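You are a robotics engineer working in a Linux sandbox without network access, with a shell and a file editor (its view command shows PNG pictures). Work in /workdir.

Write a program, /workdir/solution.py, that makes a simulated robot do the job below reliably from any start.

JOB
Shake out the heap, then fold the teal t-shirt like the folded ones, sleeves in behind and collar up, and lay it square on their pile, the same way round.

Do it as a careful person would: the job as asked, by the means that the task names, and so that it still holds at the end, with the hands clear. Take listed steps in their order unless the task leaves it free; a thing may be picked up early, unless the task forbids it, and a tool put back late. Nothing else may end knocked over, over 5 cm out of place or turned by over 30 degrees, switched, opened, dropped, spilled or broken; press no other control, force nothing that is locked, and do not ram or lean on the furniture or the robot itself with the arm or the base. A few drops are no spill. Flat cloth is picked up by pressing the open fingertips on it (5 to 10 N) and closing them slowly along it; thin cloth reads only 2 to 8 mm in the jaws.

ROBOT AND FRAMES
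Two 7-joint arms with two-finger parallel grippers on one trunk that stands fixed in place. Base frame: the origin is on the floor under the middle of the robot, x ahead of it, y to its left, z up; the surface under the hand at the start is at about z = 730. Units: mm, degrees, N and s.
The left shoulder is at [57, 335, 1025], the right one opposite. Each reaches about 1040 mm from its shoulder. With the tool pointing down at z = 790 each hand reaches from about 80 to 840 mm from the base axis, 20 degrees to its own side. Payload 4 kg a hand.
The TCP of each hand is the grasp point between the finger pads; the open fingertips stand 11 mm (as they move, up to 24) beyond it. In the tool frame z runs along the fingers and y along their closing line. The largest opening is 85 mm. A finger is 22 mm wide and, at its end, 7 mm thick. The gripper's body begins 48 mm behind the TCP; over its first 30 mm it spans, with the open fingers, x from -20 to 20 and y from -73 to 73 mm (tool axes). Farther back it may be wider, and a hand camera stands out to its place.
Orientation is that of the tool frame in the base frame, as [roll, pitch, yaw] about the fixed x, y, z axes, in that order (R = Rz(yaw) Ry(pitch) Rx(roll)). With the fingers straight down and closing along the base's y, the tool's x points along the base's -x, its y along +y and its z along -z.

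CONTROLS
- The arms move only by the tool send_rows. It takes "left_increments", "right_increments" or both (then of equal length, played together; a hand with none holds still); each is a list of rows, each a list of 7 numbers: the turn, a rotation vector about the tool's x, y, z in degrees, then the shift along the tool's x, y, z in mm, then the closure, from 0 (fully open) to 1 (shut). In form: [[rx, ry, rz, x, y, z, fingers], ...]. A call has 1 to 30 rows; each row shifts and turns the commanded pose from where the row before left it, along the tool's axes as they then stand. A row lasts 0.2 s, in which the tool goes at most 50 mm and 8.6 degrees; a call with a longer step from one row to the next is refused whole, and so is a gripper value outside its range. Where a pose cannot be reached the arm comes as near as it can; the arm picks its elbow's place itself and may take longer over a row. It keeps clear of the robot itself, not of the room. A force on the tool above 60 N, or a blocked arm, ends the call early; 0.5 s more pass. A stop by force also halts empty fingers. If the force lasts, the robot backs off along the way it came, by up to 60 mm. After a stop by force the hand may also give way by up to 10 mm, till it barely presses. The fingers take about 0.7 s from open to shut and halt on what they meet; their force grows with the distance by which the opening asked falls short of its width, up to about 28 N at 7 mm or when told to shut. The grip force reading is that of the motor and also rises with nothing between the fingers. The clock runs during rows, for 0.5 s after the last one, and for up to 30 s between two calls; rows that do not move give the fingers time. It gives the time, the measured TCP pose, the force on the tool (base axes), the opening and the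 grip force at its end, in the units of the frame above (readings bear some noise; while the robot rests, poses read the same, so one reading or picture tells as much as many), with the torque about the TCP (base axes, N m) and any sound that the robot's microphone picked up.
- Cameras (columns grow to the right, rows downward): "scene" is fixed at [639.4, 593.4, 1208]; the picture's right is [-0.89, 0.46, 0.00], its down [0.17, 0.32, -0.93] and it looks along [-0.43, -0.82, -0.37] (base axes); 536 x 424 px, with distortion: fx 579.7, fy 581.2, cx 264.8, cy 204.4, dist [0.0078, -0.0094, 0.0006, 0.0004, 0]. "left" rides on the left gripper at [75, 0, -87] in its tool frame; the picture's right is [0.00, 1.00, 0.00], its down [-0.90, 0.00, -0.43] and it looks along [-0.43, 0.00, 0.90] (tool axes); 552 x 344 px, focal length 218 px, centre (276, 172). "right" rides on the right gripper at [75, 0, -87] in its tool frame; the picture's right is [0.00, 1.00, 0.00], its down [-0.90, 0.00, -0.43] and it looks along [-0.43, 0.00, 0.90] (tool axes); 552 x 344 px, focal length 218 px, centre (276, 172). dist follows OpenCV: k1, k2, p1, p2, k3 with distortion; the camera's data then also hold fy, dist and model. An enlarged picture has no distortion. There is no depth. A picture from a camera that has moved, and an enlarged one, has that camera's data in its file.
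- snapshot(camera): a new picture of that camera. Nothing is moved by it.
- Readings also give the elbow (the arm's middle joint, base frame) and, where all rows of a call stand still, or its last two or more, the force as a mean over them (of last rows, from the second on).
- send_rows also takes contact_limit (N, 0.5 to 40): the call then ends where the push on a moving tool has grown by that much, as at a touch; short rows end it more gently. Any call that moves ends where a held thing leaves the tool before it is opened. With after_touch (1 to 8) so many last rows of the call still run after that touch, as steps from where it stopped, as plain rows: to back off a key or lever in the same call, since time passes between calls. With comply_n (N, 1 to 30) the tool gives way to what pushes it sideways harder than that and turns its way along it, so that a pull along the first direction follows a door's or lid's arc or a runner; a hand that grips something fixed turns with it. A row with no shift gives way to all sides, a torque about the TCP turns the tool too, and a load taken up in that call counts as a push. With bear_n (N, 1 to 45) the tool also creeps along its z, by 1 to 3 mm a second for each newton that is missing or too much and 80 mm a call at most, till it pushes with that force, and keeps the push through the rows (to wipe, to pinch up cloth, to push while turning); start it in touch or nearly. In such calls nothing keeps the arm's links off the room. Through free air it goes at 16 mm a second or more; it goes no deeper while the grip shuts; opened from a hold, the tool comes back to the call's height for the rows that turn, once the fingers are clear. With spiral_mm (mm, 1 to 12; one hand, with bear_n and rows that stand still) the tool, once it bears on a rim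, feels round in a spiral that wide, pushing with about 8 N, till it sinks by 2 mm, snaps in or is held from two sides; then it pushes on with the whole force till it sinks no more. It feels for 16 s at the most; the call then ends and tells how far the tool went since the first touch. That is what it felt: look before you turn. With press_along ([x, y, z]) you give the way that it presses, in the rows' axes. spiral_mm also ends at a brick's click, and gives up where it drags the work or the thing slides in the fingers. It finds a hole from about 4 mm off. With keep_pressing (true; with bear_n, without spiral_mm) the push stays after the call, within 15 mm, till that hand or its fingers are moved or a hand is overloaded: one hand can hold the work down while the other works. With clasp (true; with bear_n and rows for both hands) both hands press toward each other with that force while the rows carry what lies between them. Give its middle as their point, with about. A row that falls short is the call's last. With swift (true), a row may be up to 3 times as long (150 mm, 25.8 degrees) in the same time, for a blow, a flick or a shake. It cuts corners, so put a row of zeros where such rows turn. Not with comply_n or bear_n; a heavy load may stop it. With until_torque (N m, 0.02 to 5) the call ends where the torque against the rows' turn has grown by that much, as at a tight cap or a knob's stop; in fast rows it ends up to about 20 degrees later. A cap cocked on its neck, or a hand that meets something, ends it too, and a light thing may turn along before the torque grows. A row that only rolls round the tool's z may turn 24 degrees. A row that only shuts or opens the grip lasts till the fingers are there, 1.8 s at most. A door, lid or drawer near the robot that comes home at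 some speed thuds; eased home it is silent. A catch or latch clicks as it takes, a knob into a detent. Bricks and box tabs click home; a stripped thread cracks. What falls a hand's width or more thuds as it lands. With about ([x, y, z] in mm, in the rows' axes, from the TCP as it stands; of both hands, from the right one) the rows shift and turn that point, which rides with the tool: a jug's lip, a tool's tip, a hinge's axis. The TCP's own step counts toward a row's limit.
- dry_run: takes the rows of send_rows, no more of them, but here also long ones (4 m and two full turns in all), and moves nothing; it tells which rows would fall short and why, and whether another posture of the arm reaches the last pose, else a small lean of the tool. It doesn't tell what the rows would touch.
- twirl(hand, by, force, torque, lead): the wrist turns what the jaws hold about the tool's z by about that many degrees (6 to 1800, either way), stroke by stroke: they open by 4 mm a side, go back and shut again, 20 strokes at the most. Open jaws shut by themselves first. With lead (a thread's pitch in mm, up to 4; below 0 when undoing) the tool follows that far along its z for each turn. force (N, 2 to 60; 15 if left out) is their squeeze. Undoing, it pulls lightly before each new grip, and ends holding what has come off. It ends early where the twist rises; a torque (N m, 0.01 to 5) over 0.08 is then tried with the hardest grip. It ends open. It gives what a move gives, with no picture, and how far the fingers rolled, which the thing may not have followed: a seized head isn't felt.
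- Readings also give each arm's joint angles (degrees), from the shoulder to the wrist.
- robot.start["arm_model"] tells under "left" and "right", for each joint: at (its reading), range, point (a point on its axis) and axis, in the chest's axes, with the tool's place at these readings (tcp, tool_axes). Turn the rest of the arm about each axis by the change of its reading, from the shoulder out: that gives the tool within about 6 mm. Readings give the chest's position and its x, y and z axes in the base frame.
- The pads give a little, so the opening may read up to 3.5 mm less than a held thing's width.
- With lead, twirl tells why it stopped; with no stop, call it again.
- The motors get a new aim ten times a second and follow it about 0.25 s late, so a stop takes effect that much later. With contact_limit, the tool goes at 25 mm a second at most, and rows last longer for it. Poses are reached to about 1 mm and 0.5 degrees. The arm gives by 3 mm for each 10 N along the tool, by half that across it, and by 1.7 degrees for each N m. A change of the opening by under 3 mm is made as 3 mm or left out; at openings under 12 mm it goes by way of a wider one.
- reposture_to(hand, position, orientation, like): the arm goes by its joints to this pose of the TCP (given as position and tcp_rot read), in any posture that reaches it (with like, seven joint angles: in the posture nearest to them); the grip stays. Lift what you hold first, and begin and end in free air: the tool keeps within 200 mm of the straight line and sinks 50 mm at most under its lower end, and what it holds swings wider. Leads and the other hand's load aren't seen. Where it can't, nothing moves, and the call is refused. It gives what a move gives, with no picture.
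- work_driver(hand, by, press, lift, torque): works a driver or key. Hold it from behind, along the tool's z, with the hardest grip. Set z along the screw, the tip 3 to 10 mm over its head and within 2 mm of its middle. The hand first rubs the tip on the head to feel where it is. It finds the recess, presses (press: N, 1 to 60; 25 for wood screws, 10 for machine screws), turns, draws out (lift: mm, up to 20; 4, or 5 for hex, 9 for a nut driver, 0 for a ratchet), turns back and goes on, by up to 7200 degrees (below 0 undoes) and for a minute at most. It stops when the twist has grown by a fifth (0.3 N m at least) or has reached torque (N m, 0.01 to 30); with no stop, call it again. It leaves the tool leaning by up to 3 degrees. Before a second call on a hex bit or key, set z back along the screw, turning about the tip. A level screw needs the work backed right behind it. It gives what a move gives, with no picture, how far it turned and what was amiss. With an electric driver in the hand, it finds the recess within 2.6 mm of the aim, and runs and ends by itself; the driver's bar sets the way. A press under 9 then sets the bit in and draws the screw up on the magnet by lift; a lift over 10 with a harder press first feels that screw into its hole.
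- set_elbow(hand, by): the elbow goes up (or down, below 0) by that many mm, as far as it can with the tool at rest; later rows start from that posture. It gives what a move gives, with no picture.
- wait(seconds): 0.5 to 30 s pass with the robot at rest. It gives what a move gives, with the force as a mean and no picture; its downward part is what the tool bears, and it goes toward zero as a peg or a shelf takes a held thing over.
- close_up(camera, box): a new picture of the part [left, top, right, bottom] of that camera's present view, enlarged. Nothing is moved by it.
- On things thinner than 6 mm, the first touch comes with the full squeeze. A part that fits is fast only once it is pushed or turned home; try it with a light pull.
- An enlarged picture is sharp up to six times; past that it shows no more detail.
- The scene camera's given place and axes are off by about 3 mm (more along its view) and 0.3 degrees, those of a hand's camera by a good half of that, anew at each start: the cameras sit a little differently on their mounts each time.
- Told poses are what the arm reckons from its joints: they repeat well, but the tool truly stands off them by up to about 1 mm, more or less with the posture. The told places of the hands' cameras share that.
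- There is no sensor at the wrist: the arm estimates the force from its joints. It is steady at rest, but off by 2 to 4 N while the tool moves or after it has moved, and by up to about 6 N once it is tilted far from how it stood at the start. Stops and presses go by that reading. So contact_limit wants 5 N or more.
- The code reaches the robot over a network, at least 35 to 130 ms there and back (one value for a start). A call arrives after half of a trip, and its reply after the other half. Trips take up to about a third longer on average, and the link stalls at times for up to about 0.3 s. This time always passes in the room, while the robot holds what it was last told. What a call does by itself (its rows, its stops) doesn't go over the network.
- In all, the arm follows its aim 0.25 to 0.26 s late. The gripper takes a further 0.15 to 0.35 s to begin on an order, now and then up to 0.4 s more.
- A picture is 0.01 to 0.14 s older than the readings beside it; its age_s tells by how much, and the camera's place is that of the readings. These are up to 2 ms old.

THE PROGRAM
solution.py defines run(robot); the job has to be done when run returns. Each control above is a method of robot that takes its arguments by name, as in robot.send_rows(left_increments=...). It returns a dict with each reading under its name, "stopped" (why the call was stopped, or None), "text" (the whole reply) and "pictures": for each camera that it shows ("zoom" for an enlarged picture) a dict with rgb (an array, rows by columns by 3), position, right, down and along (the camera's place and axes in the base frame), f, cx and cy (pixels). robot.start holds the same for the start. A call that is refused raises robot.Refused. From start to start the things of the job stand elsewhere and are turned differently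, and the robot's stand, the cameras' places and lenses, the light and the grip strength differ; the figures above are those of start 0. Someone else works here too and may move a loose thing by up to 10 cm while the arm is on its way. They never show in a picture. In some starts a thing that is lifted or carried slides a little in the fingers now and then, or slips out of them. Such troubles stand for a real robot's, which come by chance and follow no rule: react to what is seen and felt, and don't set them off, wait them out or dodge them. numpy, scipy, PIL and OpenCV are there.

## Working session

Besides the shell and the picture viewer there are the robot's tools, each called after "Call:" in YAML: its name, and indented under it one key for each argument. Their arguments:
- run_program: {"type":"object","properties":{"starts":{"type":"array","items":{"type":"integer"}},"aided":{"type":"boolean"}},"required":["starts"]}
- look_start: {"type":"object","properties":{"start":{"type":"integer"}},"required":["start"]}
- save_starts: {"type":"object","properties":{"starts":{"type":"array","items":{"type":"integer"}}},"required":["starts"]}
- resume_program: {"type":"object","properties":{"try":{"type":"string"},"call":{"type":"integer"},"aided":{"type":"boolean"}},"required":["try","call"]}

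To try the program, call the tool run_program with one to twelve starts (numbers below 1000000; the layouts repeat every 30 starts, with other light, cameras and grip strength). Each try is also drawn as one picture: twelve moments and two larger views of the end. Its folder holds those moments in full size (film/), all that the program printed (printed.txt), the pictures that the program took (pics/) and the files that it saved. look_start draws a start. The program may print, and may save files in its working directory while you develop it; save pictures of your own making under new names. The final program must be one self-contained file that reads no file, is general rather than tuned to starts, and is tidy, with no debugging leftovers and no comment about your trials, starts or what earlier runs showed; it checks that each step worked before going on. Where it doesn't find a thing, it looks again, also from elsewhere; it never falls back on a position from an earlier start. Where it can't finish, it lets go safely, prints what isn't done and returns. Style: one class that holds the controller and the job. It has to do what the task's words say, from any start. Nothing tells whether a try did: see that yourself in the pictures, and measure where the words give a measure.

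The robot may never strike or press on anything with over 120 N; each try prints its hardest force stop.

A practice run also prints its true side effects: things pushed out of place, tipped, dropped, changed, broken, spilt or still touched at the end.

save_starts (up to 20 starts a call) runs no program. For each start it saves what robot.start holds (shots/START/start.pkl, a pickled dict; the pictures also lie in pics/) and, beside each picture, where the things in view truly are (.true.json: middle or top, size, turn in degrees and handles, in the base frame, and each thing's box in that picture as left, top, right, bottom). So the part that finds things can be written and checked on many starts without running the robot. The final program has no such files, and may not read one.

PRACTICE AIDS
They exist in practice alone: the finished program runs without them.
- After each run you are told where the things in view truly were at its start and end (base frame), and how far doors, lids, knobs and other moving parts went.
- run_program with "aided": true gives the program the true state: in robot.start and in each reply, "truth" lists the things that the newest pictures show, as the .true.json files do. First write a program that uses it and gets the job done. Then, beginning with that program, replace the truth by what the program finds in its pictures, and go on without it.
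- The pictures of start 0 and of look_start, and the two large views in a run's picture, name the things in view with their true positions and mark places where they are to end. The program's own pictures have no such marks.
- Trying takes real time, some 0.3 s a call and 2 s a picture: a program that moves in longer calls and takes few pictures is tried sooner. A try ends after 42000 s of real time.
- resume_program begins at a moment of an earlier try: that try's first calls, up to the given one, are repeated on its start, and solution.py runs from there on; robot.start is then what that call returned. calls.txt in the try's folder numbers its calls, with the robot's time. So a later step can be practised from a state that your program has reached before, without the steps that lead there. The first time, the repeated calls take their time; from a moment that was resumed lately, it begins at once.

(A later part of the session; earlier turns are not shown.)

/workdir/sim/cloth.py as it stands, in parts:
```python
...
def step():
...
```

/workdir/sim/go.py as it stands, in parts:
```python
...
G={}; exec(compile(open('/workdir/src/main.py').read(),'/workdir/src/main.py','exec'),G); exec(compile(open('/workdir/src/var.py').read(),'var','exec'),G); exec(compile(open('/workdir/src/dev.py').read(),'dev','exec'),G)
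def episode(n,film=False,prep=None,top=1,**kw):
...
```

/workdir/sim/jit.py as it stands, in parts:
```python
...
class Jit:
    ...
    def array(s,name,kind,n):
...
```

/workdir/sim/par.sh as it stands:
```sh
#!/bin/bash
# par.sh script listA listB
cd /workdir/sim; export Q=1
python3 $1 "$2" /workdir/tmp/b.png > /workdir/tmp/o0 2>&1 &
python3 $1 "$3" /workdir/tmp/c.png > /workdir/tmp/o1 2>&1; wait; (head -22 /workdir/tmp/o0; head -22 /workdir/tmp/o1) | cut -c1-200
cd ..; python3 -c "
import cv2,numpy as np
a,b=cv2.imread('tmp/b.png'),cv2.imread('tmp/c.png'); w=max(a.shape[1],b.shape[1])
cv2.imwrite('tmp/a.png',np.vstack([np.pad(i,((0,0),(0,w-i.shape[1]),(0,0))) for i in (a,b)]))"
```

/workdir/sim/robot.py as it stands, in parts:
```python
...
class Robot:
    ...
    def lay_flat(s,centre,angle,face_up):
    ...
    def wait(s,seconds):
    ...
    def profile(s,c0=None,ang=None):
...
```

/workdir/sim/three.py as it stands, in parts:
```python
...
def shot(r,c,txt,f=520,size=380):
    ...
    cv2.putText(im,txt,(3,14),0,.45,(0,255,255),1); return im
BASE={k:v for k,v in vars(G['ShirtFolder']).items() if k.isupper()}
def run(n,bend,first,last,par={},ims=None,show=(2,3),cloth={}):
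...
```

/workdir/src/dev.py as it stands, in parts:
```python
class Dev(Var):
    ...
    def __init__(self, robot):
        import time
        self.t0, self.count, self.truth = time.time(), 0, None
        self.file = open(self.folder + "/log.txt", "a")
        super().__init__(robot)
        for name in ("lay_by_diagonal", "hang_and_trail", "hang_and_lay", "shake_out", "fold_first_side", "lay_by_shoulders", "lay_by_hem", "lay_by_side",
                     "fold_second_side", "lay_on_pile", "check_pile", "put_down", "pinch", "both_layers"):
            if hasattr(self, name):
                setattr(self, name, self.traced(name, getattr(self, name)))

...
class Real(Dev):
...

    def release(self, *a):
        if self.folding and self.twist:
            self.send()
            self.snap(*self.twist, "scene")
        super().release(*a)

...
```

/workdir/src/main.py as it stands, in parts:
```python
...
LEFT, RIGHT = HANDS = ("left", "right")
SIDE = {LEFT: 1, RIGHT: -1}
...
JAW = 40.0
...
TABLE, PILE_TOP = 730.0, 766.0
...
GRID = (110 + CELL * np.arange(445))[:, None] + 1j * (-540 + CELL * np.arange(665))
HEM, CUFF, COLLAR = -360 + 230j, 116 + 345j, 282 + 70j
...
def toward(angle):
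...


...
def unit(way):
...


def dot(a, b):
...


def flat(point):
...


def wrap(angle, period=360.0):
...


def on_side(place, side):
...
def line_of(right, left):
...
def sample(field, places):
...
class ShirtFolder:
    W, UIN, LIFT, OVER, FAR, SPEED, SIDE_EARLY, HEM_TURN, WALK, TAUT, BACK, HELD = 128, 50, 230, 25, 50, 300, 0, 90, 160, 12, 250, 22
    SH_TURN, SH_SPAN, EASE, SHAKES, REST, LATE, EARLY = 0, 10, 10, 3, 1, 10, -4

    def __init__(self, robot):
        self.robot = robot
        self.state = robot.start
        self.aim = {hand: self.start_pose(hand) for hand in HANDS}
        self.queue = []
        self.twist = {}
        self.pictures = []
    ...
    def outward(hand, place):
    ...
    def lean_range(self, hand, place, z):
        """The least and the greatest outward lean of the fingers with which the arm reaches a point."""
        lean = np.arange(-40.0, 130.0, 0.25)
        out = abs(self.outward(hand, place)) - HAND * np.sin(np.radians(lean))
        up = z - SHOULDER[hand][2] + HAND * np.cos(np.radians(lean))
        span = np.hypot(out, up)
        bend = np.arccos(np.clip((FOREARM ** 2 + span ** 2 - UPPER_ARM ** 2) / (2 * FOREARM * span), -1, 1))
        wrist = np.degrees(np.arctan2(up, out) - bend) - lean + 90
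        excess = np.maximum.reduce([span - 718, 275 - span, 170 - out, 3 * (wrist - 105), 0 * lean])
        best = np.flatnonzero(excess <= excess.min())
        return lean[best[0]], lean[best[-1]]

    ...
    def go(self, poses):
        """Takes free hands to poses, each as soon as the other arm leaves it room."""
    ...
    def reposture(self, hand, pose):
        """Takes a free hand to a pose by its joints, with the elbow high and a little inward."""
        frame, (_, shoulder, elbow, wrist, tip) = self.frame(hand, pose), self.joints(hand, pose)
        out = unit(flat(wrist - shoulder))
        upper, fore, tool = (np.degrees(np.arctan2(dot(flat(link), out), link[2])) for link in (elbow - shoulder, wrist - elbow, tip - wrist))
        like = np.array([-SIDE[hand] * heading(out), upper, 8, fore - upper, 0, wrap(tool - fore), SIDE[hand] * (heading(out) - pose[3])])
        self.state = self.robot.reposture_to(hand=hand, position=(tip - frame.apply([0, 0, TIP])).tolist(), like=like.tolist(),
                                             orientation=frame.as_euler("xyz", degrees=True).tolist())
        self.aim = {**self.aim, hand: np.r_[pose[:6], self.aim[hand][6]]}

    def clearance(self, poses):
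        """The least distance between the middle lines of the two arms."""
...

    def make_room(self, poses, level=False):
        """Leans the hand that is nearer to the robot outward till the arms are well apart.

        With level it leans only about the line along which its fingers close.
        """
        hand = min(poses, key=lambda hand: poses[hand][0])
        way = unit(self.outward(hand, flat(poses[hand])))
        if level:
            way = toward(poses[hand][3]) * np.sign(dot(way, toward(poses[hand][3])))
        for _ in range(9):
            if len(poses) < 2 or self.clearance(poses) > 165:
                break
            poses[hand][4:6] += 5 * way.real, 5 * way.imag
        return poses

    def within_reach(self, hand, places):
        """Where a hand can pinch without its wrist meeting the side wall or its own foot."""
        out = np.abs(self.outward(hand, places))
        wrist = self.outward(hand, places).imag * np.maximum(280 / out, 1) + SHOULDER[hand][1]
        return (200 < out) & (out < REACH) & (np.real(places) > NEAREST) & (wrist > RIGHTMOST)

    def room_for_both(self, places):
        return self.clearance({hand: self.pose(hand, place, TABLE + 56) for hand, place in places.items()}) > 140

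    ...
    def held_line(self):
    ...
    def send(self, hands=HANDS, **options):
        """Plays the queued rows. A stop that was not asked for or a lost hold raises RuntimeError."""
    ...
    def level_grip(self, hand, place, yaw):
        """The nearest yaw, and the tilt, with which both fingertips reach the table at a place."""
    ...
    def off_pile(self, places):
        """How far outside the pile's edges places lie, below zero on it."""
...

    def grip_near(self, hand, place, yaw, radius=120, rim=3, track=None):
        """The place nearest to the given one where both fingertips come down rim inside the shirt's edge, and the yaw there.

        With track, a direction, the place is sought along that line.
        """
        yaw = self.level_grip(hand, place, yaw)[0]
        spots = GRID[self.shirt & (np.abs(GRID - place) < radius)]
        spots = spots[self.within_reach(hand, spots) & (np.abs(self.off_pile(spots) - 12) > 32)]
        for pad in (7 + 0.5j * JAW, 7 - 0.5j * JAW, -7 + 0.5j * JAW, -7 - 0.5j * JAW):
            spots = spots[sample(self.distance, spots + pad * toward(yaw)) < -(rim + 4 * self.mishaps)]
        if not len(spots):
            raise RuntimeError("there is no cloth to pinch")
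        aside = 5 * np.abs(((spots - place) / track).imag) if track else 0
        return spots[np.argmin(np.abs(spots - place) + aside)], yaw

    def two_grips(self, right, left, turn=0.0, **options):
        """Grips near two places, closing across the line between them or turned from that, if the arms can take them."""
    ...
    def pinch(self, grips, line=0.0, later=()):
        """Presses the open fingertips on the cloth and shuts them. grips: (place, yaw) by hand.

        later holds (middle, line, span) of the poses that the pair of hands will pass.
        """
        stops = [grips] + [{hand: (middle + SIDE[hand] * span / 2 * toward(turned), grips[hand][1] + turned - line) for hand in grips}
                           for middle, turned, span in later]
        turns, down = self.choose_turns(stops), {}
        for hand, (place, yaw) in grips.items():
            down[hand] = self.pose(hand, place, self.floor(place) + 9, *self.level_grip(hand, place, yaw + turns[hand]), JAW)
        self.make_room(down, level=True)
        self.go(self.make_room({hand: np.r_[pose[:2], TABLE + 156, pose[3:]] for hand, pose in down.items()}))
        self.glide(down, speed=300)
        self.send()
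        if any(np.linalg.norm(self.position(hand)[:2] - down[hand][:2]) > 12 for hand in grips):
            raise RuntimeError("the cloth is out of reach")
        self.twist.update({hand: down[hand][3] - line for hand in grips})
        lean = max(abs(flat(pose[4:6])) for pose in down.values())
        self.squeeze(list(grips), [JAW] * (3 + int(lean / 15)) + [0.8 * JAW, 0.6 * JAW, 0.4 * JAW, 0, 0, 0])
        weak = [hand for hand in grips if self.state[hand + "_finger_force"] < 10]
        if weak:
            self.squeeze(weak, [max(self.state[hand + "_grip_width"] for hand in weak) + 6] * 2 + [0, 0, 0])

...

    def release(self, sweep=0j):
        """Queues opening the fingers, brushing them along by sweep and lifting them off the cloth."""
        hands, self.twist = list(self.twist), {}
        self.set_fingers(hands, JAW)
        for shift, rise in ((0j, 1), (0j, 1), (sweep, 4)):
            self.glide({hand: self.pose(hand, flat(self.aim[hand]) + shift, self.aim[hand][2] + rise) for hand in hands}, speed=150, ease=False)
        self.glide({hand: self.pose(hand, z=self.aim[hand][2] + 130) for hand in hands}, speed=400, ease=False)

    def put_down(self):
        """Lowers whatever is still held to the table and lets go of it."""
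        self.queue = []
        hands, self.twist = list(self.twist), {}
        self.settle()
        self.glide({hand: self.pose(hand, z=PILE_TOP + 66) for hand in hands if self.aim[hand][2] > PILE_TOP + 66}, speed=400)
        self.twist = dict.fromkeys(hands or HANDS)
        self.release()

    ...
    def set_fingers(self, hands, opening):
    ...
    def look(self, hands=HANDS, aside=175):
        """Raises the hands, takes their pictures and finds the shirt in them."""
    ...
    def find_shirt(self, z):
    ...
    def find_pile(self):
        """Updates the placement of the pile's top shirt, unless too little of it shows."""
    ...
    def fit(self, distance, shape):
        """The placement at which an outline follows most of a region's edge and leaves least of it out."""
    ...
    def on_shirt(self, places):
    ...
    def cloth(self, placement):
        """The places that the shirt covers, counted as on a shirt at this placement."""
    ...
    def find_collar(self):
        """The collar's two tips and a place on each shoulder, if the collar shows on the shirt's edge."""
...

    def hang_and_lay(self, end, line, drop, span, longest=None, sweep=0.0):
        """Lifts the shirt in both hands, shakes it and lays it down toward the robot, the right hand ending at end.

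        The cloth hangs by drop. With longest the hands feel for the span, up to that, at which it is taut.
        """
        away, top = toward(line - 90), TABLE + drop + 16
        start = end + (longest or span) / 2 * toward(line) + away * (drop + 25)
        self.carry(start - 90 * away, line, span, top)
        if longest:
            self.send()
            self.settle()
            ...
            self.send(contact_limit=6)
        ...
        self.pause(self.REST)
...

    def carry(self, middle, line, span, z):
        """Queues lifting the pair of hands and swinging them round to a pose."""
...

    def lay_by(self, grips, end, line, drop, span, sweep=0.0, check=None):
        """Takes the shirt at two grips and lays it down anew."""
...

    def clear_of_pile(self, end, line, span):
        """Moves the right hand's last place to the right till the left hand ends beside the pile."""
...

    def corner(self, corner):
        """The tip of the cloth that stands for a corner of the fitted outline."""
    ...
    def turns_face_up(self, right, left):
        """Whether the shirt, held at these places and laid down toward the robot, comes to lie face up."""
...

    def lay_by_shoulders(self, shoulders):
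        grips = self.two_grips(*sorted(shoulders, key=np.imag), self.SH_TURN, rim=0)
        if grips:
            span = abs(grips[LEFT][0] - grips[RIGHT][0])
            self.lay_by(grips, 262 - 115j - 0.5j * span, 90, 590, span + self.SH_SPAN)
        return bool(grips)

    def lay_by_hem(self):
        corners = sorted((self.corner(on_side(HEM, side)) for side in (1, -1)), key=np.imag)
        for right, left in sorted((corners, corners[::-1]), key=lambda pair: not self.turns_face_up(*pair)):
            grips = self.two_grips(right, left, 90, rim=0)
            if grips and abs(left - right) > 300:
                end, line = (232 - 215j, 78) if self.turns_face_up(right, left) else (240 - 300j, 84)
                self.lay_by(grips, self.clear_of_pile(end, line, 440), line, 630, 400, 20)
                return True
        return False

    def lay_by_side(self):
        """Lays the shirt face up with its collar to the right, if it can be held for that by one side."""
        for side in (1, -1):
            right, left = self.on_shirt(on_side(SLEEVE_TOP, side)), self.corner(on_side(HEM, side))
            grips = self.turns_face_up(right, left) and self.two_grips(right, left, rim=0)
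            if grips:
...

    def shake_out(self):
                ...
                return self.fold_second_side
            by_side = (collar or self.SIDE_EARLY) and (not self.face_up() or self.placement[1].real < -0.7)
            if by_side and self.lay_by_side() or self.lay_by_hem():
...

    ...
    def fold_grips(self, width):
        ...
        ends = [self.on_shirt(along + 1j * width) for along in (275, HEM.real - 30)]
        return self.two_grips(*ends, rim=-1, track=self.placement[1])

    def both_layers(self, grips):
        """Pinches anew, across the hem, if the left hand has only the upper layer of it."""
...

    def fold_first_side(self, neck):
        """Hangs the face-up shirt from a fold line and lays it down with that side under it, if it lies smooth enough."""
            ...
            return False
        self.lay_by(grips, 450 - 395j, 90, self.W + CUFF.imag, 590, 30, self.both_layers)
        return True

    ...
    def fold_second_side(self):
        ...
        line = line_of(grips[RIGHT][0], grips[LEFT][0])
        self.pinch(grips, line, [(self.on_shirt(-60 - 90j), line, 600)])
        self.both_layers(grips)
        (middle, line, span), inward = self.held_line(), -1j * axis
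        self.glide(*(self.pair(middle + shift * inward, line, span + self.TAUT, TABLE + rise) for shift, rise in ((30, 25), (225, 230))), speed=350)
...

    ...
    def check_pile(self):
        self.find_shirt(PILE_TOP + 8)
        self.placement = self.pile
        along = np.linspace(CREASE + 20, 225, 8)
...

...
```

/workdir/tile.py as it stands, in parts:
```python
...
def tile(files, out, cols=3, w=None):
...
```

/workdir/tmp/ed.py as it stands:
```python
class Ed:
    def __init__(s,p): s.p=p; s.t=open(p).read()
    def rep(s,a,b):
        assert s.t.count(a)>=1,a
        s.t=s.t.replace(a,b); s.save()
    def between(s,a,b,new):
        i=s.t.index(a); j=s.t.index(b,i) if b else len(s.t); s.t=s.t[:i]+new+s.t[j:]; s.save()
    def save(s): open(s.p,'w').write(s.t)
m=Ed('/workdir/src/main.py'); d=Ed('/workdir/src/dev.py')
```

```bash
cd /workdir; python3 - <<'E'
exec(open('/workdir/tmp/ed.py').read())
m.rep("275 - span, 170 - out,","275 - span, 70 - out,")
m.rep("upper, 8, fore - upper, 0,","upper, 8, wrap(fore - upper), 0,")
m.between('    def make_room(','    def within_reach','''    def make_room(self, poses, level=False):
        """The poses with the hands leant so that the cameras and the arms are well apart.

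        With level a hand leans only about the line along which its fingers close.
        """
        poses = {hand: pose.copy() for hand, pose in poses.items()}
        if len(poses) < 2:
            return poses
        gap = flat(poses[LEFT]) - flat(poses[RIGHT])
        for hand, pose in poses.items():
            if abs(gap) < 250 and SIDE[hand] * dot(toward(pose[3]), unit(gap)) < -0.5:
                pose[4:6] += 18 * np.cos(np.radians([pose[3], pose[3] - 90]))
        hand = min(poses, key=lambda hand: poses[hand][0])
        way = unit(self.outward(hand, flat(poses[hand])))
        if level:
            way = toward(poses[hand][3]) * np.sign(dot(way, toward(poses[hand][3])))
        for _ in range(9):
            if self.clearance(poses) > min(165, 0.9 * abs(gap)):
                break
            poses[hand][4:6] += 5 * way.real, 5 * way.imag
        return poses

''')
m.rep('''        self.make_room(down, level=True)
        self.go(self.make_room({hand: np.r_[pose[:2], TABLE + 156, pose[3:]] for hand, pose in down.items()}))
''','''        self.go(self.make_room({hand: np.r_[pose[:2], TABLE + 156, pose[3:]] for hand, pose in down.items()}))
        down = self.make_room(down, level=True)
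''')
m.between('    def grip_near(','        if not len(spots)','''    def grip_near(self, hand, place, yaw, radius=120, inset=10, track=None):
        """The place nearest to the given one where both fingertips come down on the shirt, and the yaw there.

        Their middles stay inset from the edge that they close along. With track the place is sought in that direction.
        """
        yaw = self.level_grip(hand, place, yaw)[0]
        spots = GRID[self.shirt & (np.abs(GRID - place) < radius)]
        spots = spots[self.within_reach(hand, spots) & (np.abs(self.off_pile(spots) - 12) > 32)]
        for pad in np.add.outer([inset, -inset], [0.5j * JAW + 3j, -0.5j * JAW - 3j]).flat:
            spots = spots[sample(self.distance, spots + pad * toward(yaw)) < -3 * self.mishaps]
''')
m.between('    def release(self','        self.set_fingers(hands, JAW)','''    def release(self, sweep=0j, hands=None):
        """Queues opening the fingers, brushing them along by sweep and lifting them off the cloth."""
        hands = hands or list(self.twist)
        self.twist = {hand: twist for hand, twist in self.twist.items() if hand not in hands}
''')
m.rep('''        self.twist = dict.fromkeys(hands or HANDS)
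        self.release()''','''        self.release(hands=hands or HANDS)''')
m.between('    def hang_and_lay(','        self.carry(start','''    def hang_and_lay(self, end, line, drop, span, longest=None, sweep=0.0):
        """Lifts the shirt in both hands, shakes it and lays it down across the table, the right hand ending at end.

        The cloth hangs by drop. With longest the hands feel for the span, up to that, at which it is taut.
        """
        away, top = toward(line - 90) * np.sign(600 - end.real), TABLE + drop + 16
        start = end + (longest or span) / 2 * toward(line) + away * (drop + 25)
''')
m.between('    def lay_by(self','    def clear_of_pile','''    def lay_by(self, grips, end, line, drop, span, sweep=0.0, pinch=None):
        """Takes the shirt at two grips and lays it down anew."""
        middle = end + span / 2 * toward(line)
        later = [(middle + along * np.sign(600 - end.real), line, span) for along in (0, drop)]
        (pinch or self.pinch)(grips, line_of(grips[RIGHT][0], grips[LEFT][0]), later)
        self.hang_and_lay(end, line, drop, np.clip(span, *(self.held_line()[2] + np.array([-40, 70]))) + self.EARLY, sweep=sweep)
        self.lays += 1

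''')
m.between('    def lay_by_shoulders(','    def lay_by_side','''    def lay_by_shoulders(self, shoulders):
        grips = self.two_grips(*sorted(shoulders, key=np.imag))
        if grips:
            span = abs(grips[LEFT][0] - grips[RIGHT][0])
            self.lay_by(grips, 250 - 110j - 0.5j * span, 90, 550, span + 12)
        return bool(grips)

    def lay_by_hem(self):
        """Hangs the shirt from the corners of its hem and lays it down in the direction that brings it face up."""
        right, left = sorted((self.corner(on_side(HEM, side)) for side in (1, -1)), key=np.imag)
        grips = self.two_grips(right, left, 90, inset=self.INSET)
        if not grips or abs(left - right) < 300:
            return False
        if self.turns_face_up(right, left):
            self.lay_by(grips, self.clear_of_pile(232 - 215j, 78, 440), 78, 630, 404, 20)
        elif self.AWAY:
            self.lay_by(grips, 915 - 250j, 97, 615, 404, 20)
        else:
            self.lay_by(grips, self.clear_of_pile(240 - 300j, 84, 440), 84, 630, 404, 20)
        return True

''')
m.rep("self.two_grips(right, left, rim=0)","self.two_grips(right, left, inset=6)")
m.rep("rim=-1, track","inset=self.INSET, track")
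m.rep("by_side = (collar or self.SIDE_EARLY) and (not","by_side = not self.AWAY and (collar or self.SIDE_EARLY) and (not")
m.between('    def both_layers(','    def fold_first_side','''    def pinch_fold(self, grips, line, later):
        """Pinches both ends of a fold line, and the hem anew and across its edge if only its upper layer came along."""
        self.pinch(grips, line, later)
        for _ in range(2):
            if self.state[LEFT + "_grip_width"] < self.THIN:
                self.release(hands=[LEFT])
                self.pinch({LEFT: (grips[LEFT][0], line + 90)}, line, later)

''')
m.rep("30, self.both_layers)","30, self.pinch_fold)")
m.rep('''        self.pinch(grips, line, [(self.on_shirt(-60 - 90j), line, 600)])
        self.both_layers(grips)
''','''        self.pinch_fold(grips, line, [(self.on_shirt(-60 - 90j), line, 600)])
''')
m.rep('''        self.find_shirt(PILE_TOP + 8)
''','''        self.look([LEFT], self.pile[0].imag)
        self.find_shirt(PILE_TOP + 8)
''')
m.rep("SH_TURN, SH_SPAN, EASE, SHAKES,","AWAY, INSET, THIN, EASE, SHAKES,"); m.rep("= 0, 10, 10, 3, 1, 10, -4","= 1, 5, 3.0, 10, 3, 1, 10, -4")
m.rep("0, 90, 160, 12, 250, 22","1, 90, 180, 12, 250, 22")
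d.rep('"both_layers"','"pinch_fold"')
d.rep('''    def release(self, *a):''','''    def release(self, *a, **k):'''); d.rep("super().release(*a)","super().release(*a, **k)")
E
cat > sim/sh.py <<'E'
from three import *
def run(n,par,ims):
    for k,v in {**BASE,**par}.items(): setattr(G['ShirtFolder'],k,v)
    def prep(r,s):
        r.lay_flat(np.array([560,-130])+r.rs.uniform(-10,10,2),r.rs.uniform(-20,20),n%2==0)
        s.look(); s.find_pile(); c=s.find_collar(); s.placement=s.fit(s.distance,G['outline']()); s.lay_by_shoulders(c[1]); step=s.shake_out
        for k in range(5):
            s.send(); r.wait(1); last=step==s.check_pile
            ims.append(shot(r,r.pile if last else r.c.x.mean(0),f'{n} {list(par.values())}',520 if last else 330))
            if last: print('   final',r.profile(),par); ims.extend([ims[0]*0]*(4-k)); break
            if k==4: break
            s.look(); s.find_pile()
            try: step=step()
            except RuntimeError as e: print('  X',e); s.put_down()
        for w in r.warn[:4]: print('    ',n,w[:150])
    episode(n,prep=prep,heap=False,film=True)
ims=[]
for a in eval(sys.argv[1]): run(*a,ims)
tile(ims,sys.argv[2],5,300)
E
sim/par.sh sh.py "[(0,{}),(1,{}),(5,dict(AWAY=0))]" "[(3,{}),(8,dict(THIN=9)),(15,{})]"
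```

```text
   final x -180..181 R [-136, -138, -151, -153, -147, -147, -120, -119] L [146, 151, 161, 165, 160, 157, 154, 153] z [793.0, 827.0] {}
     1 SELF left wrist right cam 8 at [ 641. -246.  971.] [ 474. -254.  972.]
   final x -175..181 R [-146, -148, -153, -151, -152, -152, -135, -138] L [129, 138, 149, 154, 169, 182, 185, 158] z [797.0, 829.0] {}
   final x -178..178 R [-128, -136, -134, -134, -127, -122, -117, -120] L [127, 141, 150, 159, 171, 177, 182, 155] z [796.0, 830.0] {}
     15 SELF left wrist right cam 6 at [ 634. -215.  930.] [ 474. -223.  930.]
```

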